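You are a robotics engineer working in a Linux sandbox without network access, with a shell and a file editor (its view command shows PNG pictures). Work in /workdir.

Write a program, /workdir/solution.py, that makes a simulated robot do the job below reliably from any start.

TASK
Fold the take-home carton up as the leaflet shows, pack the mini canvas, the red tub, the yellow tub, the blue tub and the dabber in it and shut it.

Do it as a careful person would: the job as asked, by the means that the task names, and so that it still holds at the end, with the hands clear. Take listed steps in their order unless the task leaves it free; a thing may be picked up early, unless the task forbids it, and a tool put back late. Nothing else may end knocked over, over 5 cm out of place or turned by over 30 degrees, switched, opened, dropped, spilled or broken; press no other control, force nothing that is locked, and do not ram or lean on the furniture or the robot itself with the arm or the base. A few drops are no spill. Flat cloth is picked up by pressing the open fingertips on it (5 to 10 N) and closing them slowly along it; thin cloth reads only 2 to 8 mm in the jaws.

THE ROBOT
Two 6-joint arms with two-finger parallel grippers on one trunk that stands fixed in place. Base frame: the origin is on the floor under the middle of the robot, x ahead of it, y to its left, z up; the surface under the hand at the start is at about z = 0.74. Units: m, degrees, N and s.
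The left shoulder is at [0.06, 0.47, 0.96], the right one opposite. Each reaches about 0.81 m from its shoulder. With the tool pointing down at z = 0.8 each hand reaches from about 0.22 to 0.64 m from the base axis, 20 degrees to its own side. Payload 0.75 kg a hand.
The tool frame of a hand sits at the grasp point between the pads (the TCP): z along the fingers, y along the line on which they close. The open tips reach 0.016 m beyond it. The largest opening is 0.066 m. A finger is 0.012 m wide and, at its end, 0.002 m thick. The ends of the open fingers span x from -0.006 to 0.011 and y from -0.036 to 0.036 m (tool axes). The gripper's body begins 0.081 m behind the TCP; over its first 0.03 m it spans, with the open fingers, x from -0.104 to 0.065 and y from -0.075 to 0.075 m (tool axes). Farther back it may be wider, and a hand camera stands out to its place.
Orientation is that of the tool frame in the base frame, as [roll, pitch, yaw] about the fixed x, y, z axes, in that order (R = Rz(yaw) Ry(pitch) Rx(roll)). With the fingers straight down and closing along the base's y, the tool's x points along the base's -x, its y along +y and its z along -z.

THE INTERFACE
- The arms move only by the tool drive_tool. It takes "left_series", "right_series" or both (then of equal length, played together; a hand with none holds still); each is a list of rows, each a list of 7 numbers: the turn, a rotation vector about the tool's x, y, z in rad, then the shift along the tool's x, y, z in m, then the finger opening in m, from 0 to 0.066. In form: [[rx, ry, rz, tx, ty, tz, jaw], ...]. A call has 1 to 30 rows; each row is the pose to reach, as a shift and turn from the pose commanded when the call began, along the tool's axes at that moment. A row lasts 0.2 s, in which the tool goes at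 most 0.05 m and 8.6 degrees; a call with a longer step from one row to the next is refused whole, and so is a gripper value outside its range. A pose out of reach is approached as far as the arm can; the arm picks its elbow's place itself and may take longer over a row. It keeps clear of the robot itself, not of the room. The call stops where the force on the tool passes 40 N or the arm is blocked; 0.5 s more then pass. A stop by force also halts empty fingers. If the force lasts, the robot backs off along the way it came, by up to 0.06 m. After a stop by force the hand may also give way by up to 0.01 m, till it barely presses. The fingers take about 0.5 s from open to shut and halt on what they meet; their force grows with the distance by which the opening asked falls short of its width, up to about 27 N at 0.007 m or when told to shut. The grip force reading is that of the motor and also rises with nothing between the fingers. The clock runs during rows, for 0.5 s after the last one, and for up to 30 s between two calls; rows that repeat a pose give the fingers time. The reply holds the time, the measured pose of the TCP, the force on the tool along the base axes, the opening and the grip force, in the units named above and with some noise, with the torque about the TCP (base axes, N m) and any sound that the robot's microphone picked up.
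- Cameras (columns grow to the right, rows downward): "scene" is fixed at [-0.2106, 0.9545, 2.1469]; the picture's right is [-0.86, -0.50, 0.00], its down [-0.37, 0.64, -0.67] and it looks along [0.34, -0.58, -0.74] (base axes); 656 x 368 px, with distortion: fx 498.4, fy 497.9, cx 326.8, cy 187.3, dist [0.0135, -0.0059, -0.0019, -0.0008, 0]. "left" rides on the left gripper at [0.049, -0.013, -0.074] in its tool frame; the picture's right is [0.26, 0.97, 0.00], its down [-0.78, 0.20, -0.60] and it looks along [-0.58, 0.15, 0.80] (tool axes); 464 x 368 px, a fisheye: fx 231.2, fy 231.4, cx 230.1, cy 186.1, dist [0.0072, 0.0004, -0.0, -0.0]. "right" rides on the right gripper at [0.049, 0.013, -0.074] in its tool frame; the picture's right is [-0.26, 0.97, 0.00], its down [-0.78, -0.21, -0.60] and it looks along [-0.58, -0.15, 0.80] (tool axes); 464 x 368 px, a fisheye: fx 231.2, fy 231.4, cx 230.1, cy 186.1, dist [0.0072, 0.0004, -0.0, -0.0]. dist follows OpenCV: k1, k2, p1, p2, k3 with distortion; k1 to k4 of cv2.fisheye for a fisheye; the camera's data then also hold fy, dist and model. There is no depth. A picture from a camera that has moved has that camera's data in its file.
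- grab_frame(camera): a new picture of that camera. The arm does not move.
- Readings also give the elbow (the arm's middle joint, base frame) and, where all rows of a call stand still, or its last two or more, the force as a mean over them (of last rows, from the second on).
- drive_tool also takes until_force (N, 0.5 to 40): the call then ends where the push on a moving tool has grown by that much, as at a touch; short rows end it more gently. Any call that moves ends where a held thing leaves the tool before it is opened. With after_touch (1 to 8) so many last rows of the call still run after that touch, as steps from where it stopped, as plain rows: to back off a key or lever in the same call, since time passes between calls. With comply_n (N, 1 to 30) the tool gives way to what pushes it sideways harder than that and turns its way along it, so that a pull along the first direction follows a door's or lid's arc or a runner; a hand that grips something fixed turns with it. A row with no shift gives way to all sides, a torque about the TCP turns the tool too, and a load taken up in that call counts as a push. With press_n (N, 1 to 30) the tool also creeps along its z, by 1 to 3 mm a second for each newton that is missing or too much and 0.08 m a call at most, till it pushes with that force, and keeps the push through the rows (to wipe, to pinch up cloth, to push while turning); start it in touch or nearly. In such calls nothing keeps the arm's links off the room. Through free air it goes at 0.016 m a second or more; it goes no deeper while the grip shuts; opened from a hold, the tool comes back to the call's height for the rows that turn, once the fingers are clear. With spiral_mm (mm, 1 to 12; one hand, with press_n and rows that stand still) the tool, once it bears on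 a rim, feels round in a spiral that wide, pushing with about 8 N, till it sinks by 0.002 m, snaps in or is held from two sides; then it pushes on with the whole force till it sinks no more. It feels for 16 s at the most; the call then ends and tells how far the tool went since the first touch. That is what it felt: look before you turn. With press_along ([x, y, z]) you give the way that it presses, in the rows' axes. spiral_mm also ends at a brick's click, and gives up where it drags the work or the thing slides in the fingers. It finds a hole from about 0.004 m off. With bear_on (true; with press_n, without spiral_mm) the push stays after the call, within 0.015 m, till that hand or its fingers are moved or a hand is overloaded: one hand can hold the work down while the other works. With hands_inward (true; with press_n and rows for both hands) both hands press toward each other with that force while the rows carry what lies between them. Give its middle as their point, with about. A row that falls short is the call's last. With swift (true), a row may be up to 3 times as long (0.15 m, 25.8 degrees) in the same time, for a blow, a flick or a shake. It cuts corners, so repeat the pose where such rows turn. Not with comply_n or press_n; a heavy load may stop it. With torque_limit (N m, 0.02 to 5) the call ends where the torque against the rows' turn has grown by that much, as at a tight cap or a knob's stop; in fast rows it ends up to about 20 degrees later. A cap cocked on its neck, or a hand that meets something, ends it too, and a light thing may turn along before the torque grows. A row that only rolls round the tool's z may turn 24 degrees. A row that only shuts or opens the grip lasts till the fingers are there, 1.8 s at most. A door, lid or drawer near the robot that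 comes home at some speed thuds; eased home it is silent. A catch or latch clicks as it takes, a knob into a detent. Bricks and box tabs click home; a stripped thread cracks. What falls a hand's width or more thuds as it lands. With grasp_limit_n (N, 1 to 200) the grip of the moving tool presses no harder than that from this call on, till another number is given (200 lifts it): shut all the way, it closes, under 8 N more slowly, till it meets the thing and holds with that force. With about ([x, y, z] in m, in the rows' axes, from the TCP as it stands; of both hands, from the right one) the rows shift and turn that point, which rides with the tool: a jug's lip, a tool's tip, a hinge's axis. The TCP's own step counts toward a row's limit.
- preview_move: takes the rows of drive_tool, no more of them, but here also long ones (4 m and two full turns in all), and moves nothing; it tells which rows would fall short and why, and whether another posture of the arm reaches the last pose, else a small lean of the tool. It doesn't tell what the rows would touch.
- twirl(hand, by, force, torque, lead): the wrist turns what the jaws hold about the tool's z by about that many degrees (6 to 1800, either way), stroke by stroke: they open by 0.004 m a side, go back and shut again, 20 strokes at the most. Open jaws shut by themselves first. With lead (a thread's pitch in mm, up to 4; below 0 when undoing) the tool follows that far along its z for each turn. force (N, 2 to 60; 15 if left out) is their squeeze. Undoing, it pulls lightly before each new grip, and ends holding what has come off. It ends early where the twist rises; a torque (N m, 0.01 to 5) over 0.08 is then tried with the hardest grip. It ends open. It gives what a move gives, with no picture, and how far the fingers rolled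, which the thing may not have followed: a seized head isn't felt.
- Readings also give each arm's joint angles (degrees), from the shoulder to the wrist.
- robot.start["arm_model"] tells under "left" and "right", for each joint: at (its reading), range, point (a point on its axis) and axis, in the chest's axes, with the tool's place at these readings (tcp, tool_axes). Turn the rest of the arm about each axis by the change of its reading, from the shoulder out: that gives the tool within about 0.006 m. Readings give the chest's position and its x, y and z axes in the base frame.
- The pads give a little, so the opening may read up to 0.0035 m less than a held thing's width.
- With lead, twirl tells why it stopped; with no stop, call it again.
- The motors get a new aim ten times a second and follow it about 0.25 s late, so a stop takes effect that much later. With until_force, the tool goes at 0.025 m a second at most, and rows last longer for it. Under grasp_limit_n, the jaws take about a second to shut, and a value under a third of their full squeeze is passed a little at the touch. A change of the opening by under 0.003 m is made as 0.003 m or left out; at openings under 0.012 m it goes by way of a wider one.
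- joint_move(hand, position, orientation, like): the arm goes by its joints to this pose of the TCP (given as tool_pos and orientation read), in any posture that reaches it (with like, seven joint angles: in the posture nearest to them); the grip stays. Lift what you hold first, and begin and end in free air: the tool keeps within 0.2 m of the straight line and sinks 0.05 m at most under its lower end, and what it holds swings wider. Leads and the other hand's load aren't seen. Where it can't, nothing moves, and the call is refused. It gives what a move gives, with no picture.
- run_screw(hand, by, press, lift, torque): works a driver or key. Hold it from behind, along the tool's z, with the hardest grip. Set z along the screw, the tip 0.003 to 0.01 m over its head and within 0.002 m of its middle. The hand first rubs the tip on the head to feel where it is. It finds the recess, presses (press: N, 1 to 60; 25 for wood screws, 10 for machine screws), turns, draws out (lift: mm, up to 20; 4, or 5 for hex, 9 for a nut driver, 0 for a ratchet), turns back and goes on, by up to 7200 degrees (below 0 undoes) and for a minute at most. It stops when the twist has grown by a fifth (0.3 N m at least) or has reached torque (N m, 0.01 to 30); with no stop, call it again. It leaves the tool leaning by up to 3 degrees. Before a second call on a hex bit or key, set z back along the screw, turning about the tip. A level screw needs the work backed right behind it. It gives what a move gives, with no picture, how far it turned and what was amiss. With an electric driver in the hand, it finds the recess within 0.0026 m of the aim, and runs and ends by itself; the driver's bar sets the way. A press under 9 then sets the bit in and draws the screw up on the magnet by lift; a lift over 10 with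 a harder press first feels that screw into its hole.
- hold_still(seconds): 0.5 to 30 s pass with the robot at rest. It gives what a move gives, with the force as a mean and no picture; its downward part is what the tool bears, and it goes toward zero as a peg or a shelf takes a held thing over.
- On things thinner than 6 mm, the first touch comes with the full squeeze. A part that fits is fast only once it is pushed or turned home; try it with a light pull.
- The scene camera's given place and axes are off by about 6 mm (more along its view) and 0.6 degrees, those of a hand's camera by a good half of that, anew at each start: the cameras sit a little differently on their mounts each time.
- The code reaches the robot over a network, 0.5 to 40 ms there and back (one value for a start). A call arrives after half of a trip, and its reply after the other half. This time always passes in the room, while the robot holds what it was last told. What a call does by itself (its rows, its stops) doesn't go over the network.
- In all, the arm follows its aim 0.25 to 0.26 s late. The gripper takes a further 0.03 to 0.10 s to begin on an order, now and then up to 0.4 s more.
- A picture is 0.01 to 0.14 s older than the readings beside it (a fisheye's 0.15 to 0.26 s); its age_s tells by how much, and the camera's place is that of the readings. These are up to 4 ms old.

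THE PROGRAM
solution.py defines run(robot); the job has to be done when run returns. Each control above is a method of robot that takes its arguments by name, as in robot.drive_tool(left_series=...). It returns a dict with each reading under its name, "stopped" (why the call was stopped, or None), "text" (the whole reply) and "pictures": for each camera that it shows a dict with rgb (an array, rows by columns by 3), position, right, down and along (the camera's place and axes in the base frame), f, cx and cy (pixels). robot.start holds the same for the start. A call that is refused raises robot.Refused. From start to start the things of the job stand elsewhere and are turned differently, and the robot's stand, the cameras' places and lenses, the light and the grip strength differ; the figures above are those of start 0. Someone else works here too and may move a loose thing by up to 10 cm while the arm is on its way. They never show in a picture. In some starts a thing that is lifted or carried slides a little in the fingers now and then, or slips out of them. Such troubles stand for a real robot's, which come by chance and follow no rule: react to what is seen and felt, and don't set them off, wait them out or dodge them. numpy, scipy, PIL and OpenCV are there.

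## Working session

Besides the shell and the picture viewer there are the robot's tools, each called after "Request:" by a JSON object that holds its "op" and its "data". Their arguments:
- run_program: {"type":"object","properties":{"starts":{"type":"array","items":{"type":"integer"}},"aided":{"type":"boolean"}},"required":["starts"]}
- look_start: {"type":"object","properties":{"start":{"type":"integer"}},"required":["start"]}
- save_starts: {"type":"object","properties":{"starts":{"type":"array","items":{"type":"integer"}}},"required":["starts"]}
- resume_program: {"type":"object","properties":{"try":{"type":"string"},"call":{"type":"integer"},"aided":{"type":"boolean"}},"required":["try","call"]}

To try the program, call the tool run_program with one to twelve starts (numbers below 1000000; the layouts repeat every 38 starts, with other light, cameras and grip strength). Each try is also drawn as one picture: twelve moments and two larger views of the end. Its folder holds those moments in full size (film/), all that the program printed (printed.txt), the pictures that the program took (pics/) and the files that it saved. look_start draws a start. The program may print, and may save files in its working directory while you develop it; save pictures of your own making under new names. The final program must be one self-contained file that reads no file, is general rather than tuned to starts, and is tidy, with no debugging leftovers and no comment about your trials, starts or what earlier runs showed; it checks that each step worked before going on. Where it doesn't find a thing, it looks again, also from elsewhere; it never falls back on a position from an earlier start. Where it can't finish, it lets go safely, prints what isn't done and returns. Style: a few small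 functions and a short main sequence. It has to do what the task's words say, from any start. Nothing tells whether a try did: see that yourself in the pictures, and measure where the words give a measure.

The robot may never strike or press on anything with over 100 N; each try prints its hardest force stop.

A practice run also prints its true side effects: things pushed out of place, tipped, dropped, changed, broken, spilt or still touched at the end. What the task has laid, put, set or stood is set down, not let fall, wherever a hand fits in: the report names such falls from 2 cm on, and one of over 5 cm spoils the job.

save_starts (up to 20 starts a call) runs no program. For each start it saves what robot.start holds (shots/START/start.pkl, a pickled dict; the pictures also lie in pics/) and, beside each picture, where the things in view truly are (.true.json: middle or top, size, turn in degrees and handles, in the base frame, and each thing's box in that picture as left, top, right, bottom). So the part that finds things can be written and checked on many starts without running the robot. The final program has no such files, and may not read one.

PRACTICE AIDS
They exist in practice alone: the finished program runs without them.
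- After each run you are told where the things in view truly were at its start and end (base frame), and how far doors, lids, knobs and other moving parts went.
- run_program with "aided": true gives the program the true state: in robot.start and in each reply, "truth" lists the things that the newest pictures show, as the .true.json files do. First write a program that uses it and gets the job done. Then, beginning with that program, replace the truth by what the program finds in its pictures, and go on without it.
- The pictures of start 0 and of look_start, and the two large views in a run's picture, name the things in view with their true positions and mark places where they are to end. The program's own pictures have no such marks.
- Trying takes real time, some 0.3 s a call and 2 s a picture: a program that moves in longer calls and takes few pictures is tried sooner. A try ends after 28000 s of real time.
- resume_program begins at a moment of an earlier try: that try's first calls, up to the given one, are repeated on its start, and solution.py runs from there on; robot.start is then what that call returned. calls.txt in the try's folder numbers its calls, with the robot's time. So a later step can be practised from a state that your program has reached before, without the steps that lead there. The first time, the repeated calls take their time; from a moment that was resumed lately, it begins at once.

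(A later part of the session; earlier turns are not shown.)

```bash
cd /workdir; sed -n 1,315p src/09_fold.py
```

```text
# ---------------------------------------------------------------- Folding
# Each action first plans and yields its score; only if it is taken further does it move the arms. Before it touches the
# carton it tells the rig which crease angles it may leave behind.

CREASE_MOMENT = 170.
OVERBEND = dict(sideR=149, sideL=145, front=141, wingR=172, wingL=172, flap=114)


def moment(angle, rest):
    """What it takes, in N mm, to hold a crease at an angle."""
    return CREASE_MOMENT * np.clip((angle - rest) / (14 + max(rest, 0) / 1.5), 0, 1)


def span(name):
    return SPAN[name.rstrip('LR')]


def expect(rig, name, *angles, **others):
    rig.outcomes = [{name: angle, **others} for angle in angles]


def moved(move, row, push=STILL):
    return move @ row[0], row[1], move[:3, :3] @ row[2] + push


def grip_row(st, radius, gap=0., clear=0.):
    """The fingers on both faces of a standing flap."""
    angle = st.rig.angle(st.name)
    p = (radius + clear) * way(angle)
    return st.row(0, p.real, p.imag - 1.4, gap, angle - 90)


def slide(rig, target):
    """Puts a fingertip into two opposite notches of the flat blank, and takes it over the table between them."""
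    notches = {'left': ('back', -104, 54.5, 8.5, 17), 'right': ('front', 94.6, 57.7, 13, 9)}

    def row(st, out, height, force=0., tilt=0.):
        _, along, seat, dx, dy = notches[st.hand]
        k = st.along / along
        return st.row(0, seat + out * dx, height, 0, tilt, -force * np.array([0.84, 0.54 * k, 1]), k * out * dy)

    def stance(hand, k, beside=()):
        def path(st): return [moved(m, row(st, 0.5, 0)) for m in (np.eye(4), target @ inv(rig.belief.carton()))]
        st = choose(rig, hand, notches[hand][0], path, [k * notches[hand][1]], (0, -12, -24, -34), (-30, -15, 0, 15, 30), 0.08, beside)
        before, after = (apply(T, TIP)[0] - rig.near_edge for T, _, _ in path(st))
        st.score -= 30 * (before < 0.01 and after > max(-0.01, before))
        return st, path(st)

    def dragging(st, move):
        seated = row(st, 0, -2.8, 2)
        start, end = apply(seated[0], TIP), apply(move @ seated[0], TIP)
        push = (2.5 * unit(end - start) - 3 * Z) if end[0] > rig.near_edge + 0.01 else unit(end - start)
        return [moved(np.eye(4), seated, push), moved(move, seated, push)]

    pairs = [(right, stance('left', k, rows)[0]) for k in (1, -1) for right, rows in [stance('right', k)]]
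    both = max(pairs, key=lambda pair: min(st.score for st in pair))
    yield min(st.score for st in both) if max(rig.belief.angles().values()) < 25 else -np.inf
    approach(rig, {st: (row(st, 1, 0), 50) for st in both})
    rig.enter({st.hand: row(st, 1, 10) for st in both}, 0.003)
    rig.outcomes = [{}]
    rig.drive({st.hand: [row(st, 1, -2.8, 0.5), row(st, 0.5, -2.8, 1.5), row(st, 0, -2.8, 2)] for st in both})
    move = target @ inv(rig.belief.carton())
    rig.drive({st.hand: dragging(st, move) for st in both}, 0.012, 2.5)
    rig.belief = rig.belief.placed(target)
    rocking_free = [(0.25, -1), (0.7, 4), (0.7, 8, 0, 14), (0.7, 8, 0, -8), (0.7, 12, 0, 10), (0.7, 16)]
    rig.drive({st.hand: [moved(move, row(st, *at)) for at in rocking_free] for st in both}, turn=5)


def haul(rig, moves, after):
    """Takes the carton by a standing side through some moves, after which it should lie as another belief has it."""
    def path(st):
        over = [moved(move, grip_row(st, 26)) for move in moves()]
        return [grip_row(st, 26, 30)], [grip_row(st, 26)] * 2, over, [moved(moves()[-1], grip_row(st, 26, 30, clear)) for clear in (0, 40)]

    st = max((choose(rig, hand, name, lambda st: sum(path(st), []), [along], cost=0.05, laden=True) for name in ('sideL', 'sideR')
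              if rig.angle(name) > 55 for hand, along in (('right', 20), ('left', 45))), key=lambda st: st.score)
    yield st.score
    approach(rig, {st: (path(st)[0][0], 40)})
    first, grip, over, off = path(st)
    st.enter(first[0])
    rig.outcomes = [dict(tipped=True) if rig.belief.tipped else {}]
    rig.drive({st.hand: grip}, grasp_limit_n=16)
    rig.drive({st.hand: over}, 0.015, 3)
    rig.belief = after()
    rig.drive({st.hand: off})


def carry(rig, target):
    """Draws the carton over the table."""
    def moves():
        move = target @ inv(rig.belief.carton())
        return raised(np.eye(4), 3), raised(move, 3), move

    return haul(rig, moves, lambda: rig.belief.placed(target))


def set_on_base(rig):
    """Rocks a carton that has stayed tipped back onto its base."""
    def moves():
        carton = rig.belief.carton()
        return [carton @ about(*PANELS['back'][1:3], angle) @ inv(carton) for angle in steps(0, rig.angle('back'), 10)]

    return haul(rig, moves, lambda: rig.belief.jostled(0.008).guessing(dict(tipped=False)))


def free_edge(rig, name):
    """How far a flap's free edge is from its crease, and at what angle. The front wall's is that of its lip."""
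    parts = ('front', 'top', 'inner') if name == 'front' else (name,)
    edge = sum(span(part) * way(rig.angle(*parts[:k + 1])) for k, part in enumerate(parts))
    return abs(edge), np.angle(edge, deg=True)


def edge_row(st, angle, overlap=0., inward=0., up=0., down=0., back=0., lift=0., lag=0., skew=0.):
    """The outer finger against a flap's cut edge, with the tip by overlap below it. inward and up push in the axes of the flap,
    which is short of its angle by lag."""
    edge = (free_edge(st.rig, st.name)[0] - 1.4j) * way(max(0, angle))
    push = (-inward + 1j * up) * way(angle - lag) - 1j * down
    x = edge.real + back + overlap * np.tan(np.radians(max(-12, angle - 90)))
    return st.row(1, x, edge.imag - 1.4 - overlap + lift, 62, push=np.array([push.real, -skew * push.real, push.imag]))


def swing_up(team, name, top, strength):
    """Sets the fingertip against a flap's edge, as far under it as the table allows, and takes it up. The soft arm lags behind,
    so it lifts the harder the more it lags. Tells whether the edge has stayed on the finger."""
    st, (length, start) = team.worker, np.maximum(free_edge(team.rig, name), 0)
    height = length * sind(start)

    def at(angle, inward=1., up=0., **place):
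        inward *= strength * np.interp(angle, [8, 25, 45, 70, 90], [10, 8, 5.5, 2, 0] if top > 45 else [11, 11, 10, 9, 9]) * (48 / length) ** 0.5
        return edge_row(st, angle, np.interp(angle, [48, 85], [min(13, height), 13]), inward, up + moment(angle, start) / length, skew=team.skew(), **place)

    st.enter(at(start, 0, back=5, lift=4))
    down = 3.5 * (height < 8)
    team.work([at(start, 0, down=share * down, back=back) for share, back in ((0.5, 4), (1, 3))])
    team.work([at(start, inward, down=down, back=back) for inward, back in ((0, -1), (0.7, 0), (1, 0), (1, 0))], tag='edge')
    slowly = (0.3, 0.6, 1, 1.4, 1.9, 2.5, 3.3, 4.5, 6, 8, 11, 14, 17) if top < 45 else (0.5, 1.5, 3, 5, 8) if down else (1, 4, 8)
    team.work([at(start, down=share * down) for share in (0.65, 0.3, 0) if down] + [at(start + more) for more in slowly], tag='up')
    angle, up, astray = start + slowly[-1], 0., 21 if down else max(21, 0.4 * length)
    for _ in range(12):
        miss = team.miss() / way(angle)
        if angle >= top and miss.imag < 5 or miss.real > astray:
            break
        up, lag = np.clip(up + 0.2 * miss.imag, -2, 4), np.clip(np.degrees(miss.imag / length), 0, 25)
        *_, angle = angles = np.linspace(angle, min(top, angle + np.clip(17 - 0.7 * lag, 3, 20)), 4 if top > 45 else 6)[1:]
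        team.work([at(angle, up=up, lag=lag) for angle in angles], tag=f'up {angle:.0f} {up:.1f} {lag:.0f}')
    return miss.real <= astray


def lift(rig, name, hand, alongs, hold):
    """Stands a flap up with a fingertip. A flat one is first raised by friction on its cut edge, so that it stays off the table."""
    team = Team(rig, hand, name, lambda st: [edge_row(st, angle, angle / 8, 6 * cosd(angle)) for angle in (0, 45, 98)], alongs, hold,
                sweep=(95,), tilts=(-7,), leans=(-16, -8, 0, 8, 16), cost=0.6)
    yield min(team.score, next(lay(rig, name, hand, alongs, hold))) if name == 'sideR' else team.score
    st = team.worker
    team.begin(edge_row(st, 0, back=5, lift=5), reading=28)
    for strength in (1, 1.1, 1.2):
        st.enter(edge_row(st, 0, back=8, lift=7))
        st.look(guesses=rig.outcomes or [{}], shift=0.01 if rig.outcomes else 0.004)
        length, start = free_edge(rig, name)
        top = 98 if length * sind(start) > 3.5 else 42
        expect(rig, name, max(start, 1), 10, 20, *[32, 45, 58] * (top > 45))
        if swing_up(team, name, top, strength * (1, 1.05, 0.85)[rig.tried['lift'] % 3]) and top > 45:
            rig.wait(1.5)
            return team.work([st.row(1, 12, length - 6, 62), st.row(1, length / 2, length + 14, 62), st.row(1, length + 8, length + 10, 62)])
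        team.work([edge_row(st, 30, 0, 5), edge_row(st, 22, back=5), edge_row(st, 18, back=16)])


def lay(rig, name, hand, alongs, hold):
    """Presses a raised flap over with the back of the shut fingers, so far that it springs back to where it is wanted."""
    length, top = span(name), OVERBEND[name] + 3 * (name == 'flap') * min(3, rig.tried['lay'])

    def path(st, start):
        def at(angle, load=1., back=0., lift=0.):
            tilt = np.clip((angle - 80) / 2, max(st.tilt, -12), 18)
            face = max(angle, 112 + tilt)
            p = (length - 1.4j) * way(angle) - np.interp(angle, [90, 130], [17, 9]) * way(face) + 2.2 * sind(face)
            force = load * moment(angle, start) / length / cosd(face - angle) * np.interp(angle, [125, 135], [1, 1.25])
            return st.row(-1, p.real + back, p.imag - 1.4 + lift, 0, tilt - st.tilt, force * np.array([-sind(face), 0, cosd(face)]))
        return at(start, 0, 8), [at(angle) for angle in (*steps(start, top, 11), top)], [at(0.8 * top, 0.4), at(0.58 * top, 0), at(0.52 * top, 0, 6, 25)]

    team = Team(rig, hand, name, lambda st: path(st, 50)[1], alongs, hold, sweep=(105, 130), tilts=(-10, 0))
    yield team.score
    team.begin(path(team.worker, rig.angle(name))[0])
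    first, over, back = path(team.worker, rig.angle(name))
    team.worker.enter(first)
    ears = {ear + name[-1]: -13 for ear in ('fear', 'bear') if name.startswith('side')}
    expect(rig, name, 8, 45, 63, 83, 96, **ears)
    team.work(over, 4, tag='lay')
    rig.wait(1 if name.startswith('wing') and not rig.tried['lay'] else 3.5)
    team.work(back, tag='off')
    team.shake_off()


def fold_ear(rig, name, hand, height=21):
    """The inner finger walks an ear round its crease. A back ear is then squeezed against its side wall, to clear the back wall's way;
    a front ear is left to spring against the front wall."""
    side, squeezes = 'side' + name[-1], 4 * (name.startswith('bear') or rig.tried['fold_ear'] > 1 and rig.angle(name) > 30)
    along = 93.3 if name.startswith('bear') else -93.3
    on = Y * np.sign(along) * (1 if name[-1] == 'R' else -1)

    def path(st):
        wall, start = rig.angle(side), rig.angle(name)
        up, out = np.array([cosd(wall), 0, sind(wall)]), np.array([sind(wall), 0, -cosd(wall)])

        def at(angle, load=1., lift=0.):
            radius, face = np.interp(angle, [0, 70, 130], [47, 39, 37]), cosd(angle) * out + sind(angle) * on
            p = (height + lift) * up + radius * (cosd(angle) * on - sind(angle) * out) + face * (1.4 + st.bulge(-1, -face, 44 - height))
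            force = -load * 0.3 * moment(angle, start) / radius * (face if angle < 95 else 1.3 * on)
            return st.row(-1, p[0], p[2] - 1.4, np.clip(4 - p @ out + np.interp(angle, [70, 110], [15, 0]), 12, 66), push=force, y=p[1])

        inside = height * up - 5 * out
        pinch = [st.row(-1, inside[0], inside[2] - 1.4, 7, y=-31 * on[1], jaw=0)] * 2 if squeezes else []
        return [at(start - 14, 0)] + [at(angle) for angle in steps(start, 135, 13)], pinch, [at(135, 0.7), at(110, 0.3), at(68, 0), at(62, 0, 35)]

    def prop(st): return 1.4 + st.bulge(1, X, 46 / cosd(st.lean)) - 47 * cosd(84)

    team = Team(rig, hand, side, lambda st: sum(path(st)[:2], []), [along], (side, [-k * along for k in (0.6, 0.35, 0.8)], prop), (0, -15, 12),
                tilts=(-15, -8, 0), leans=(-42, *LEANS, 42))
    yield team.score
    team.begin(path(team.worker)[0][0])
    around, pinch, back = path(team.worker)
    team.worker.enter(around[0])
    rig.state('enter', hand) #dev
    expect(rig, name, -8, 20, 45, 68, 88, **{side: rig.angle(side)})
    team.work(around[1:], 6, tag=name)
    for _ in range(squeezes):
        team.work(pinch, grasp_limit_n=16, tag='pinch')
        if team.arm.gap < 0.002 or team.arm.grip > 12:
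            break
    rig.wait(1.5)
    team.work(back)


def crease_lip(rig):
    """Takes the lip of the half raised front wall by its faces, pushes the wall down on the table by it and bends it over."""
    def path(st):
        def at(wall, lip, gap=0., clear=0., down=0., tilt=None):
            p = (SPAN['front'] - 2) * way(wall) + clear * way(wall + lip)
            return st.row(0, p.real, p.imag - 1.4, gap, (wall + lip - 90 if tilt is None else tilt) - st.tilt, -down * Z)
        wall, lip, end = rig.angle('front'), rig.angle('top', 'inner'), st.tilt + 90
        first = max(wall + lip, 60)
        around = [at(wall, lip, 50, clear, tilt=first - 90) for clear in (64, 0)]
        bend = [at(angle, first - angle, down=4) for angle in np.linspace(wall, 8, 5)] + [at(7, angle - 7, down=5) for angle in np.linspace(first, end, 5)]
        return (around, [at(wall, lip, tilt=first - 90)] * 2, bend,
                [at(8, 0.7 * end, down=4)] + [at(32, 0.52 * end, *off) for off in ((0, 0), (44, 0), (44, 58))])

    st = max((choose(rig, hand, 'front', lambda st: sum(path(st), []), [0], (26, 18), (0, -8, 8, -18, 18)) for hand in HANDS), key=lambda st: st.score)
    yield st.score
    approach(rig, {st: (path(st)[0][0], 10)})
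    (over, first), grip, bend, off = path(st)
    st.enter(over)
    st.enter(first)
    rig.outcomes = [dict(front=front, top=top, inner=inner) for front, top, inner in ((16, 52, 2), (16, 28, 2), (16, 75, 2), (38, 52, 2), (40, 5, 2))]
    rig.drive({st.hand: grip}, grasp_limit_n=14)
    rig.state('grip', st.hand) #dev
    rig.drive({st.hand: bend[:5]})
    rig.state('down', st.hand) #dev
    rig.drive({st.hand: bend[5:]})
    rig.state('bend', st.hand) #dev
    rig.wait(3)
    rig.drive({st.hand: off})


def raised_row(row, mm):
    return raised(row[0], mm), *row[1:]


def lip_row(st, wall, lip, overlap, tilt, gap, inward=0., down=0., back=0.):
    """The inner fingertip on the outside of what hangs on a wall (the front's lip or the lid), by overlap short of its end.
    The outer one stands by gap behind the wall; with no gap the fingers are shut."""
    top, length = (SPAN['top'], SPAN['inner']) if st.name == 'front' else (0, SPAN['lid'])
    edge, slope = SPAN[st.name] * way(wall) + top * way(wall + lip / 2) + (length - 1.4j) * way(wall + lip), max(wall + lip, 112 + tilt)
    p = edge - min(overlap, (edge.imag - 2) / max(sind(slope), 0.01)) * way(slope) + back
    gap = 0 if gap is None else np.clip(gap + (1.4 + (p * way(-wall)).imag) / sind(wall - tilt), 0, 64)
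    return st.row(-1, p.real, p.imag - 1.4, gap, tilt, np.array([-inward, 0, -down]))


# Arguments of lip_row: wall, lip, overlap, tilt, gap, inward, down.
RAISE = [(30, 20, 22, -45, None, 0.5, 0), (55, 12, 22, -45, None, 0.5, 0), (72, 10, 30, -48, None, 0.5, 0), (78, 10, 100, -50, None, 1, 0),
         (80, 10, 158, -50, None, 2, 0), (89, 10, 162, -50, None, 3, 0)]
AJAR = 66
TRAY = dict.fromkeys(('sideL', 'sideR', 'fearL', 'fearR', 'front', 'top', 'inner'), 90)
CLOSED = dict.fromkeys(('bearL', 'bearR', 'back', 'lid', 'wingL', 'wingR', 'flap'), 90)


def wall_row(st, angle, load=1., back=0.):
    """The shut fingers behind the top of the front wall."""
    top, tilt = (SPAN['front'] - 1.4j) * way(angle), np.interp(angle, [20, 45], [-41, -46])
    p = top - min(11, top.imag - 2) * way(max(angle, 112 + tilt)) + back
    force = load * moment(angle, st.rig.angle('front')) / 42 * 1j * way(max(angle, 55))
    return st.row(-1, p.real, p.imag - 1.4, 0, tilt, np.array([force.real, 0, force.imag]))


def roll_row(st, wall, lip, gap=0, jam=0., press=0., load=1., back=0., nearer=0.):
    overlap, tilt, inward, down = (np.interp(wall + lip, [100, 148, 170, 197, 215], column)
                                   for column in ([19, 19, 21, 25, 17], [-44, -56, -42, -18, -6], [1, 3, 0, 0, 1], [0, 1.5, 4, 7, 6]))
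    return lip_row(st, wall, lip, overlap + nearer, tilt, gap, load * max(jam, inward), load * down + press, back)


def roll_path(st, nearer=0.):
    """The inner finger turns the lip over and presses the ears down with it, which stands the sides up. The outer one jams them
    with the wall, so that the lip can let the ears spring back. Then the inner one rolls the lip down and hooks its edge."""
    wall, lip = max(32, st.rig.angle('front')), st.rig.angle('top', 'inner')
    hook = [st.row(-1, -29.6, z, 31, push=np.array([-1, 0, -down]), jaw=30) for z, down in ((20, 6), (10, 6), (1, 4), (0, 3))]
    if lip > 135:
        return [st.row(-1, -38, z, 62) for z in (60, 28)], [], hook
    turn = [roll_row(st, wall, lip, 30, load=0, back=back) for back in (-12j * way(wall + lip), 0)]
    turn += [roll_row(st, angle, lip + more, gap) for angle, more, gap in ((58, 8, 26), (68, 14, 18), (76, 16, 9), (80, 19, 2)) if angle > wall]
    seat = [roll_row(st, angle, lip, 0, jam, press, nearer=nearer) for angle, lip, jam, press in
            ((82, 86, 0, 0), (83, 99, 0, 2), (84, 107, 0, 4), (87, 108, 2, 4), (90, 106, 8, 4), (90, 102, 9, 2))]
    seat += [roll_row(st, 90, lip, 0, jam) for lip, jam in ((84, 10), (64, 10), (64, 10), (80, 9), (95, 6), (112, 3))]
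    return turn, seat, [roll_row(st, 90, 125)] + hook


def roll_front(rig):
```

```bash
cd /workdir; cat src/08_plan.py; cat r.sh b.sh
```

```text
# ---------------------------------------------------------------- Choosing how the hands stand

LEANS = (-30, -18, -8, 8, 18, 30)
FRAIL = ('fearR', 'fearL', 'bearR', 'bearL', 'wingR', 'wingL')
OF_LID = ('lid', 'wingR', 'wingL', 'flap')


def as_worked(rig, name):
    """The carton as it lies for work at a crease. For those of the lid, the lid is held flat on the table."""
    return rig.belief.guessing(dict(tipped=True, lid=0), 0.2) if name in OF_LID else rig.belief


class Stance:
    """A hand astride a crease. Places are in mm: x outward from the crease, y along it, z up from the parent panel.
    The hand leans along the crease and tilts across it; side says which finger is the outer one."""

    def __init__(self, rig, hand, name, along, lean, tilt, side):
        self.rig, self.hand, self.name, self.along, self.lean, self.tilt, self.side = rig, hand, name, along, lean, tilt, side
        self.key, self.frame, self.score = (rig.doing, hand, name, lean, side), None, -np.inf

    def locate(self):
        parent, point, axis, _ = PANELS[self.name]
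        out = np.cross(Z, axis)
        under = as_worked(self.rig, self.name).frames()[NAMES.index(parent)]
        self.frame = under @ pose(np.column_stack([out, -axis, Z]), point + abs(axis) * self.along / 1000 + Z * CARD / 2)

    def look(self, **doubts):
        self.rig.check(self.hand, **doubts)
        self.locate()

    def enter(self, row):
        self.rig.enter({self.hand: row})

    def axes(self, tilt=0.):
        return rot(Y, -self.tilt - tilt) @ rot(X, self.lean) @ downward(self.side * X)

    def row(self, finger, x, z, gap, tilt=0., push=STILL, y=0., jaw=None):
        """Puts the inner (-1) or outer (1) fingertip, or their middle (0), at a place; tilt leans the wrist inward."""
        R = self.axes(tilt)
        corner = TIP + [-0.0049 * np.clip(R[2, 0] * 12, -1, 1), finger * self.side * gap / 2000, 0]
        return self.frame @ pose(R, np.array([x, y, z]) / 1000 - R @ corner), max(0, gap if jaw is None else jaw) / 1000, self.frame[:3, :3] @ push

    def bulge(self, finger, toward, depth):
        """How far the finger's last stretch stands out from its tip in a direction."""
        R = self.axes()
        foot = 3.7 - 4.9 * np.clip(R[2, 0] * 12, -1, 1)
        corners = [(x - foot, finger * self.side * y, -d) for d in (0, depth) for x in (-1.2 - .346 * d, 8.6 + .209 * d) for y in (.092 * d, 2.2 + .406 * d)]
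        return (corners @ R.T @ toward).max()


def some(rows):
    return [rows[k] for k in sorted({round(k) for k in np.linspace(0, len(rows) - 1, 6)})]


def ease(hand, rows):
    """A score for how far these rows keep the arm from its limits; it is good above 4 and doubtful below 0."""
    play = comfort(hand, [row[0] for row in rows])
    return min(15, play, 4 * play - 9)


def finger_room(rig, T, gap, card):
    """The least distance in mm from the fingers to the boards, the robot's stand and some points of the card."""
    tips, shanks = fingertips(T, gap), fingertips(shifted(T, -0.07 * T[:3, 2]), gap + 0.04)
    stand = self_room(np.vstack([tips, shanks]), np.array([0.006, 0.006, 0.03, 0.03]), ())
    return min(rig.off_boards(tips) - 6, stand, 1000 * norm(card[:, None] - apply(T, [-0.025 * Z, -0.045 * Z])).min(initial=1) - 15)


def choose(rig, hand, name, path, alongs, tilts=(0,), leans=LEANS, cost=0.12, beside=(), later=None, clear_of=(), sweep=(), laden=False):
    """The stance in which a path leaves the arm the most play, beside the other hand's rows, with the fingers clear of some panels
    and out of the way of the crease's flap as it sweeps through some angles. A laden hand takes the carton along.
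    Early places and tilts, small leans and untried stances are preferred."""
    hurdles = np.vstack([as_worked(rig, name).guessing(angles).frames() for angles in (later or {}, *({name: angle} for angle in sweep))])
    card = as_worked(rig, name).points()[np.isin(EDGE_PANEL, [NAMES.index(panel) for panel in clear_of])]
    commanded = [rig.as_commanded(other(hand), row) for row in beside]
    beside, best, bar = [balls(other(hand), row[0]) for row in beside], None, -np.inf
    for along, tilt, lean, side in itertools.product(alongs, tilts, sorted(leans, key=abs), (1, -1)):
        stance = Stance(rig, hand, name, along, lean, tilt, side)
        price, stale = cost * abs(lean) + min(2, 20 * cost) * tilts.index(tilt) + abs(along - alongs[0]) / 20, 2 * min(2, rig.tried[stance.key])
        if 15 - price - stale < bar:
            continue
        stance.locate()
        rows = path(stance)
        price += abs(solve(hand, rows[0][0]) - rig.arm[hand].q).max() / 100
        stance.score = ease(hand, rows) - price
        for row in some(rows):
            if stance.score - stale > bar:
                own, near = rig.as_commanded(hand, row), row[0] @ inv(rows[0][0]) @ hurdles if laden else hurdles
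                room = min(rig.room(hand, row[0], near, beside), finger_room(rig, *row[:2], card), self_room(*own, commanded) + 8, self_room(*own, ()) + 1)
                stance.score = min(stance.score, room / 2 - price)
        if stance.score - stale > bar:
            best, bar = stance, stance.score - stale
    return best


def approach(rig, places):
    """Brings the open hands over the first rows of their stances, by so many mm, and checks the carton from there."""
    rig.tried.update(stance.key for stance in places)
    print(' stances', *[f'{s.name} {s.hand[0]} along {s.along:.0f} lean {s.lean} tilt {s.tilt} side {s.side} score {s.score:.1f};' for s in places]) #dev
    rig.travel({stance.hand: rig.above(row[0], height) for stance, (row, height) in places.items()})
    rig.check(*(stance.hand for stance in places))
    for stance in places:
        stance.locate()


def bear(rig, hand, reading):
    """Presses down where a hand stands till the arm's force reading is about that."""
    arm = rig.arm[hand]
    for _ in range(4):
        force = max(2, norm(arm.push))
        more = np.clip(0.6 * (reading - norm(arm.force)), -3, min(7, 22 - force))
        if abs(more) < 1.5:
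            break
        rig.drive({hand: [(None, arm.jaw, -(force + more) * Z)]})


def brace(row, force):
    """The holding hand's push against the working hand's row."""
    return -force * Z - 0.7 * row[2] * [1, 1, 0]


class Team:
    """One hand works at a crease while the shut fingertips of the other hold the carton down on the table.
    hold gives a crease, places along it and a distance inside it for that hand."""

    def __init__(self, rig, hand, name, path, alongs, hold, hold_tilts=(0, 15, -15, 30, -30, 42, -42), later=None, sweep=(), **ranges):
        self.rig, self.hand, self.arm, self.force, self.reading = rig, hand, rig.arm[hand], 0., 0.
        self.inside = hold[2] if callable(hold[2]) else lambda stance: hold[2]

        def worker(beside): return choose(rig, hand, name, path, alongs, beside=beside, later=later, **ranges)

        def holder(rows, beside):
            push = brace(max(rows, key=lambda row: norm(row[2][:2])), 10)
            def spot(stance):
                T = stance.row(1, -self.inside(stance), 0, 0)[0]
                return [(T, 0, push)] + [(raised(T, rig.over_lid()), 0, STILL)] * (name in OF_LID and not later)
            stance = choose(rig, other(hand), hold[0], spot, hold[1], hold_tilts, (-42, -30, -15, 0, 15, 30, 42), 0.03, beside, later, FRAIL, sweep)
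            return stance, spot(stance)[:1]

        def worse(pair): return min(stance.score for stance in pair)

        alone, pairs = path(worker(())), []
        for beside in (some(alone), ()):
            if not pairs or worse(pairs[0]) < 4:
                first = worker(holder(alone, beside)[1])
                second, spot = holder(path(first), some(path(first)))
                pairs.append((first if first.score > 5 else worker(spot), second))
        self.worker, self.holder = max(pairs, key=worse)
        self.score = min(self.worker.score, self.holder.score, 500 * (apply(self.held()[0], TIP)[0] - rig.near_edge - 0.006))

    def held(self, height=0., force=0.):
        return self.holder.row(1, -self.inside(self.holder), height, 0, push=-force * Z)

    def begin(self, row, height=40, reading=25):
        """Brings the working hand over its first row, presses the carton down and looks where that has left it.
        Pressing on a raised lid tips the carton onto its back, so the working hand waits for that."""
        rig, hand, tips = self.rig, self.holder.hand, self.worker.name in OF_LID
        approach(rig, {self.holder: (self.held(), rig.over_lid())} if tips else {self.worker: (row, height), self.holder: (self.held(), 65)})
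        landing = [self.held(height) for height in (35, 15, 9, 5, 2)] + [self.held(0, force) for force in (1, 2.5, 4)]
        rig.drive({hand: landing}, jaws_first=True, grasp_limit_n=200)
        if (rig.tool(hand) - self.held()[0])[2, 3] > 0.009:
            raise Upset('the holding hand has landed on an edge')
        if tips:
            rig.on_lid, rig.belief = hand, as_worked(rig, 'lid').guessing(dict(back=rig.angle('back')), 3)
            rig.travel({self.hand: rig.above(row[0], height)})
            rig.tried[self.worker.key] += 1
            s = self.worker #dev
            print(f' stances {s.name} {s.hand[0]} along {s.along:.0f} lean {s.lean} tilt {s.tilt} side {s.side} score {s.score:.1f};') #dev
        bear(rig, hand, reading)
        self.force, self.reading = norm(rig.arm[hand].push), reading
        self.worker.look(shift=0.006)

    def miss(self):
        """How far the working hand is short of its aim, in mm: outward as the real part, upward as the imaginary one."""
        x, _, z = (apply(self.rig.wanted(self.hand), TIP) - apply(self.rig.tool(self.hand), TIP)) @ self.worker.frame[:3, :3]
        return 1000 * complex(x, z)

    def skew(self):
        """By how much a push has to lean along the crease to aim at the holding hand, so that it does not turn the carton."""
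        x, y, _ = (apply(self.rig.tool(self.holder.hand), TIP) - apply(self.rig.tool(self.hand), TIP)) @ self.worker.frame[:3, :3]
        return y / abs(x)

    def shake_off(self):
        """Rocks the working hand and lifts it further, for as long as the card clings to its fingers."""
        for _ in range(4):
            if norm(self.arm.force) < 12 and abs(self.miss()) < 15:
                break
            T = self.rig.wanted(self.hand)
            rocked = [about(apply(T, TIP), self.worker.frame[:3, 0], angle) @ T for angle in (12, -12, 0)]
            self.work([(at, self.arm.jaw, STILL) for at in (*rocked, raised(T, 15))], tag='SHAKE')

    def work(self, rows, every=99, tag='', **options):
        """Drives the working hand under load, so many rows at a time, and braces the carton against it."""
        for k in range(0, len(rows), every):
            if k and norm(self.arm.force) < 22:
                self.arm.catch_up(0.7, 3)
            part = rows[k:k + every]
            braced = [(None, 0, brace(row, self.force)) for row in part]
            self.rig.drive({self.hand: part, self.holder.hand: braced}, **options)
            if tag: self.rig.state(f'{tag} /{self.force:.0f}', self.hand, self.holder.hand) #dev
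            felt = norm(self.rig.arm[self.holder.hand].force)
            self.force = np.clip(self.force + np.interp(felt, [self.reading - 8, self.reading - 2, 32, 40], [3, 0, 0, -6]), 5, 25)
        self.arm.trim = np.zeros(6)
#!/bin/bash
# r.sh try call "OPT" files...
T=$1; N=$2; shift 2; /workdir/b.sh "$@"
python3 - <<PY
import pickle,glob
S=pickle.load(open(sorted(glob.glob('/workdir/runs/$T*'))[0]+'/states.pkl','rb'))
open('/workdir/solution.py','a').write('\nRESUME=($N,%r)\n'%S[$N])
PY
#!/bin/bash
# b.sh "OPT dict" [extra dev files]: development build
cd /workdir; O=${1:-"{}"}; shift; { cat src/[01]*.py; echo; echo "OPT = $O"; cat dev/lab2.py; for f in "$@"; do cat dev/$f; done; } > solution.py; python3 -m py_compile solution.py
```

```bash
cd /workdir; cat src/07_rig.py
```

```text
# ---------------------------------------------------------------- Moving the soft arms
# A row is a true pose of the tool, a finger opening and the force with which the hand is to push there.

STIFFNESS = np.radians([58, 175, 150, 60, 37, 10])
FRICTION = np.array([0.2, 0.85, 0.5, 0.6, 0.35, 0.75])
SAG = np.array([0, -0.25, 0.1, 0, 0, 0])
DEAD_WEIGHT = 5.
STAND = np.array([0.177, 0.836])  # x and z of the front top edge of the robot's own stand
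PARK = {hand: pose(downward(Y), [0.33, 0, 0.93] + 0.33 * OUTWARD[hand]) for hand in HANDS}


def strained(hand, T, push):
    """The pose that has to be commanded for a push at T."""
    q = solve(hand, T)
    return chain(hand, q + push @ jacobian(hand, q)[3:] / STIFFNESS)[0]


class Arm:
    """One arm's readings and commands."""

    def __init__(self, hand, reply):
        self.hand, self.jaw, self.load, self.adrift = hand, OPEN, None, False
        self.take(reply)
        self.restart()

    def take(self, reply):
        turn, place, joints, force, self.gap, self.grip = (
            reply[f'{self.hand}_{key}'] for key in ('orientation', 'tool_pos', 'joint angles', 'wrist_force', 'finger_gap', 'grasp_force'))
        self.read = pose(Rotation.from_euler('xyz', turn, degrees=True).as_matrix(), place)
        self.q, self.force = np.delete(joints, 2) * SENSE[self.hand], np.array(force)

    def restart(self):
        self.command, self.goal, self.aimed, self.push = self.read, self.read, self.q, STILL
        self.slack, self.trim = np.zeros(6), np.zeros(6)

    def opening(self):
        return self.jaw if self.load else OPEN

    def catch_up(self, share=1., most=2):
        """Adds to the next commands what the arm has fallen short by."""
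        J = jacobian(self.hand, self.q) * np.repeat([0.1, 1], 3)[:, None]
        miss = np.r_[0.1 * turn_between(self.read, self.goal), (self.goal - self.read)[:3, 3]]
        short = np.degrees(np.linalg.solve(J.T @ J + 1e-4 * np.eye(6), J.T @ miss))
        self.trim, self.aimed = self.trim + np.clip(share * short, -most, most), self.aimed - short

    def order(self, T, push):
        """The pose to command so that the arm comes to T, in spite of its friction, while it pushes with this force."""
        q = np.clip(self.aimed + (solve(self.hand, T) - self.aimed + 180) % 360 - 180, *JOINT_RANGE)
        self.slack = np.clip(self.slack + (q - self.aimed) / 0.3, -1, 1)
        self.aimed, self.goal, self.push = q, T, push
        give = self.slack * FRICTION + SAG + self.trim + push @ jacobian(self.hand, q)[3:] / STIFFNESS
        return chain(self.hand, np.clip(q + give, *JOINT_RANGE))[0]


def way_points(starts, goals):
    """Even steps from one set of poses to another, turning as the joints would."""
    ends = {hand: (starts[hand], T, solve(hand, starts[hand]), solve(hand, T)) for hand, T in goals.items()}
    size = max(max(abs(q1 - q0).max() / 18, norm((B - A)[:3, 3]) / 0.07, norm(turn_between(A, B)) / 0.3) for A, B, q0, q1 in ends.values())
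    return [{hand: pose(chain(hand, q0 + (q1 - q0) * t)[0][:3, :3], (A + (B - A) * t)[:3, 3]) for hand, (A, B, q0, q1) in ends.items()}
            for t in np.linspace(0, 1, int(size + 1.95))[1:]]


def self_room(centres, radii, beside):
    """The least distance in mm from some spheres to the robot's stand and to the spheres of the other arm."""
    gaps = [(norm(centres[:, None] - others) - sizes).min(1) - 0.015 for others, sizes in beside]
    return 1000 * (np.min([norm(np.clip(centres[:, [0, 2]] - STAND, 0, None)), *gaps], 0) - radii).min()


class Rig:
    """The robot, and what is known of the things in front of it."""

    def __init__(self, robot):
        self.robot, self.belief = robot, Belief()
        self.arm = {hand: Arm(hand, robot.start) for hand in HANDS}
        self.camera = {hand: Camera(robot.start['pictures'][hand], arm.read, arm.gap) for hand, arm in self.arm.items()}
        self.near_edge, self.far_edge, self.width = 0., 0.615, (0., 0.)
        self.boards, self.things, self.inside = [], {}, {}
        self.clicks, self.locked, self.outcomes, self.on_lid = 0, {}, [], None
        self.doing, self.tried, self.bars = None, collections.Counter(), {}

    def tool(self, hand): return self.belief.true_tool(hand, self.arm[hand].read, self.arm[hand].q)
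    def wanted(self, hand): return self.belief.true_tool(hand, self.arm[hand].goal, self.arm[hand].aimed)
    def as_read(self, hand, T): return self.belief.true_tool(hand, T, solve(hand, T), -1)
    def as_commanded(self, hand, row): return balls(hand, strained(hand, self.as_read(hand, row[0]), row[2]))
    def angle(self, *names): return sum(self.belief.angles()[name] for name in names)
    def over_lid(self): return 65 + 165 * sind(max(0, self.angle('back')))
    def over_table(self, x, y): return (x > self.near_edge - 0.02) & (y > self.width[0]) & (y < self.width[1])
    def free(self): return [hand for hand in HANDS if hand != self.on_lid]
    def wait(self, seconds): self.take(self.robot.hold_still(seconds=seconds))

    def take(self, reply):
        """Notes a reply. The tabs' clicks tell that the tray is locked; an arm's play changes as it moves."""
        self.clicks += sum(line.count('click') for line in reply['text'].split('\n') if 'heard' in line)
        if self.clicks >= len(SLOTS):
            self.locked = TRAY
        for hand, arm in self.arm.items():
            before = arm.q
            arm.take(reply)
            self.belief.stir(hand, min(0.5, abs(arm.q - before).max() / 40))

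    def views(self, hands):
        time.sleep(0.25)
        return [View(self.robot.grab_frame(camera=hand)['pictures'][hand]['rgb'], self.camera[hand], self.arm[hand]) for hand in hands]

    def adopt(self, views, beliefs):
        """Takes over the one of these beliefs that fits the views best, if it fits at all."""
        likeliest = max(beliefs, key=lambda belief: belief.seeing(views).score) if len(beliefs) > 1 else beliefs[0]
        best = likeliest.seeing(views, with_care=True)
        self.told(views, beliefs, best) #dev
        if best.share > 0.5:
            self.belief = best
        for view in views:
            view.eye = self.belief.eye(view)
        return self.belief is best

    def check(self, *hands, guesses=({},), shift=0.002):
        """Looks at the carton, which may have been pushed by about shift, and will only go on if it is recognised."""
        views = self.views(hands)
        for doubt in (shift, 0.01 + shift):
            self.adopt(views, [self.belief.jostled(doubt).guessing(guess) for guess in guesses])
            if self.belief.views is views and self.belief.share > 0.65:
                break
        if self.belief.views is not views:
            raise Upset('the carton does not look as expected')

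    def room(self, hand, T, panels=(), beside=()):
        """The least distance in mm from an arm to the table, the leaflet, these panels, the boards, the robot's stand and the other arm."""
        centres, radii = balls(hand, T)
        x, y, z = centres.T
        gaps = [z - TABLE_Z, np.maximum(self.far_edge + 0.36 * (z - TABLE_Z) - x, abs(y) - 0.22)]
        for frame, bounds in zip(panels, itertools.cycle(HULLS)):
            p = apply(inv(frame), centres)
            gaps.append(np.hypot(np.clip(beyond(bounds, p), 0, None), p[:, 2]))
        return min(1000 * (np.min(gaps, 0) - radii).min(), self.off_boards(centres, radii), self_room(centres, radii, beside))

    def off_boards(self, points, radii=0.):
        """The least distance in mm from these points or spheres to the boards and what lies on them."""
        gaps = [np.maximum(beyond(BOARD_HULL, apply(inv(board), points)), points[:, 2] - TABLE_Z - 0.026) - radii for board in self.boards]
        return 1000 * np.min(gaps, initial=1)

    def send(self, rows, **options):
        """Plays rows of commanded pose and opening, split so that no step and no call is too long."""
        even, limit = {hand: [] for hand in rows}, 3 if options.get('swift') else 1
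        for step in zip(*(zip([(self.arm[hand].command,)] + series, series) for hand, series in rows.items())):
            count = int(max(max(norm((b[0] - a[0])[:3, 3]) / 0.049, norm(turn_between(a[0], b[0])) / 0.148) for a, b in step) / limit) + 1
            for hand, (a, b) in zip(rows, step):
                even[hand] += [(between(a[0], b[0], (i + 1) / count), b[1]) for i in range(count)]
        while even[hand]:
            done = self.play({hand: series[:30] for hand, series in even.items()}, options)
            rest = {hand: series[done:] for hand, series in even.items()}
            if done < min(30, len(even[hand])):
                return self.send(rest, **options)
            even = rest

    def play(self, rows, options):
        """Makes one call and returns how many rows it took. Card that slips from the fingers ends a call, but is no upset."""
        call = {}
        for hand, series in rows.items():
            arm = self.arm[hand]
            local = [(inv(arm.command) @ T, float(np.clip(jaw, 0, OPEN))) for T, jaw in series]
            call[hand + '_series'] = [[*Rotation.from_matrix(T[:3, :3]).as_rotvec().tolist(), *T[:3, 3].tolist(), jaw] for T, jaw in local]
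        try:
            reply = self.robot.drive_tool(**call, **options)
        except self.robot.Refused as refusal:
            raise Upset(refusal) from None
        self.take(reply)
        slipped, fell_short = re.search(r'row (\d+).*left the tool', reply['stopped'] or ''), 'out of reach' in reply['text']
        cut_short = reply['stopped'] or fell_short
        self.tried['fell short'] += fell_short
        for arm in self.arm.values():
            arm.adrift |= bool(cut_short)
        for hand, series in rows.items():
            arm = self.arm[hand]
            arm.command, arm.jaw = arm.read if slipped else series[-1][0], series[-1][1]
        if slipped and not any(arm.load for arm in self.arm.values()):
            return int(slipped[1]) - 1
        if cut_short:
            for hand in rows:
                self.arm[hand].restart()
            raise Upset(reply['stopped'] or 'a pose was out of reach')
        return len(series)

    def drive(self, plans, step=0.03, turn=7., jaws_first=False, **options):
        """Takes each hand through its rows, all together and in even steps. In a row without a pose the hand stays."""
        rows, knots = {hand: [] for hand in plans}, []
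        jaws_first = jaws_first and any(abs(plan[0][1] - self.arm[hand].jaw) > 0.008 for hand, plan in plans.items())
        for hand, plan in plans.items():
            arm = self.arm[hand]
            rows[hand] += [(arm.command, plan[0][1])] * bool(jaws_first)
            line = [(arm.goal, plan[0][1] if jaws_first else arm.jaw, arm.push)]
            line += [(arm.goal if T is None else self.as_read(hand, T), jaw, push) for T, jaw, push in plan]
            knots.append(zip(line, line[1:]))
        for ends in zip(*knots):
            count = int(max(max(norm((b[0] - a[0])[:3, 3]) / step, np.degrees(norm(turn_between(a[0], b[0]))) / turn) for a, b in ends)) + 1
            for (hand, (a, b)), t in itertools.product(zip(plans, ends), np.arange(1, count + 1) / count):
                rows[hand].append((self.arm[hand].order(between(a[0], b[0], t), a[2] + (b[2] - a[2]) * t), a[1] + (b[1] - a[1]) * t))
        self.send(rows, **options)

    def enter(self, rows, within=0.002):
        """Brings hands exactly to these rows, which lie in free air."""
        grip = {} if any(self.arm[hand].load for hand in rows) else dict(grasp_limit_n=200)
        self.drive({hand: [row] for hand, row in rows.items()}, jaws_first=True, **grip)
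        off = [hand for hand, row in rows.items() if norm(apply(row[0], TIP) - apply(self.tool(hand), TIP)) > within
               or norm(turn_between(self.tool(hand), row[0])) > 15 * within]
        for hand in off:
            self.arm[hand].catch_up()
        if off:
            self.drive({hand: [rows[hand]] for hand in off})

    def above(self, T, height):
        """A pose raised by at least height in mm, and so far that open fingers clear the card even if the arm sags."""
        card = self.belief.points()
        lacking = [card[norm(card[:, :2] - tip[:2]) < 0.04, 2].max(initial=0) + 0.03 - tip[2] for tip in fingertips(T, OPEN)]
        return raised(T, max(height, 1000 * max(lacking)))

    def travel(self, goals):
        """Up, across and down through free air, as high and as wide of the other hand as it takes. A hand without a goal parks,
        unless it holds the lid down."""
        goals, starts = {hand: goals.get(hand, PARK[hand]) for hand in self.free()}, {hand: self.wanted(hand) for hand in HANDS}
        card, panels = self.belief.points(), self.belief.frames()

        def aloft(hand, T, higher, wider):
            line = np.linspace(apply(starts[hand], TIP), apply(goals[hand], TIP), 12)
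            ceiling = card[norm(card[:, None, :2] - line[:, :2]).min(1) < 0.07, 2].max(initial=0.795) + 0.035 + higher
            return shifted(T, Z * max(0, ceiling - apply(T, TIP)[2]) + wider * OUTWARD[hand])

        routes = []
        for detour in ((0, 0), (0, 0.04), (0.04, 0), (0.04, 0.04), (0.04, 0.09), (0.09, 0.09)):
            up, over = ({hand: aloft(hand, poses[hand], *detour) for hand in goals} for poses in (starts, goals))
            across = way_points(up, over)
            play = min((self.room(hand, at[hand], panels, [balls(other(hand), {**starts, **at}[other(hand)])])
                        for at in across[:-1] for hand in goals), default=99)
            routes.append((play, way_points(starts, up) + across + way_points(over, goals) if len(across) > 1 else way_points(starts, goals)))
            if play > 8:
                break
        route = max(routes, key=lambda option: option[0])[1] or [goals]
        for hand in goals:
            self.arm[hand].trim = np.zeros(6)
        self.drive({hand: [(at[hand], self.arm[hand].opening(), STILL) for at in route] for hand in goals}, 0.1, 22, swift=True)
        self.fall_in()

    def withdraw(self, hands=HANDS):
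        """Lifts hands straight off the work and opens them."""
        plans = {}
        for hand in hands:
            arm, T = self.arm[hand], self.wanted(hand)
            clear = self.above(T, 0)
            top = raised(clear, max(0, 1000 * (TABLE_Z + 0.1 - apply(clear, TIP)[2])))
            if (top - T)[2, 3] > 0.004 or arm.jaw < arm.opening():
                arm.trim = np.zeros(6)
                plans[hand] = [(between(T, clear, 0.15), arm.jaw, STILL), (clear, arm.jaw, STILL), (top, arm.opening(), STILL)]
        if plans:
            self.drive(plans, 0.045)

    def let_up(self):
        """Parks the free hand and slowly lifts the one that holds the lid down. As a rule, the carton rocks back onto its base."""
        hand = self.on_lid
        try:
            self.travel({})
        finally:
            self.on_lid, self.belief = None, self.belief.guessing(dict(tipped=False, back=self.angle('back') + 1, lid=-1), 2.5)
        self.drive({hand: [(raised(self.wanted(hand), mm), 0, STILL) for mm in (0, self.over_lid())]}, 0.02)

    def retreat(self):
        """Lets go of the card and lifts one hand after the other after an upset. One that holds the lid down only eases off."""
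        for aside in (0, 0.04, 0.04, 0.04):
            try:
                for hand in sorted(HANDS, key=lambda hand: -apply(self.tool(hand), TIP)[2]):
                    arm, T = self.arm[hand], self.tool(hand)
                    jaw = arm.jaw if arm.load or arm.gap < 0.0015 else max(arm.jaw, arm.gap + 0.016)
                    top = shifted(raised(T, max(15, 1000 * (0.87 - T[2, 3]))), aside * (X * (T[0, 3] < 0.34) + 0.4 * OUTWARD[hand]))
                    arm.trim = np.zeros(6)
                    self.drive({hand: [(at, jaw, STILL) for at in (T, T, raised(T, 15), top)[:3 + (hand != self.on_lid)]]})
                break
            except Upset:
                continue
        self.fall_in()

    def fall_in(self):
        """Rows count from the pose last commanded, which a call that was cut short leaves in doubt. A move by the joints sets it anew,
        but without allowing for the arm's weight."""
        for hand in [hand for hand, arm in self.arm.items() if arm.adrift]:
            arm, q = self.arm[hand], np.clip(solve(hand, self.arm[hand].read), *JOINT_RANGE)
            T = chain(hand, q)[0]
            turn, like = Rotation.from_matrix(T[:3, :3]).as_euler('xyz', degrees=True), np.insert(q * SENSE[hand], 2, 0)
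            try:
                self.take(self.robot.joint_move(hand=hand, position=T[:3, 3].tolist(), orientation=turn.tolist(), like=like.tolist()))
            except self.robot.Refused:
                print('REFUSED joint_move', hand) #dev
                continue
            arm.restart()
            arm.command, arm.adrift = strained(hand, T, -DEAD_WEIGHT * Z), False
```

```bash
cd /workdir; ls runs | grep 077; grep -n "== mark" runs/077_start255*/printed.txt | head -40
```

```text
077_start250
077_start251
077_start252
077_start253
077_start254
077_start255
077_start256
077_start257
077_start258
077_start259
077_start282
077_start283
```

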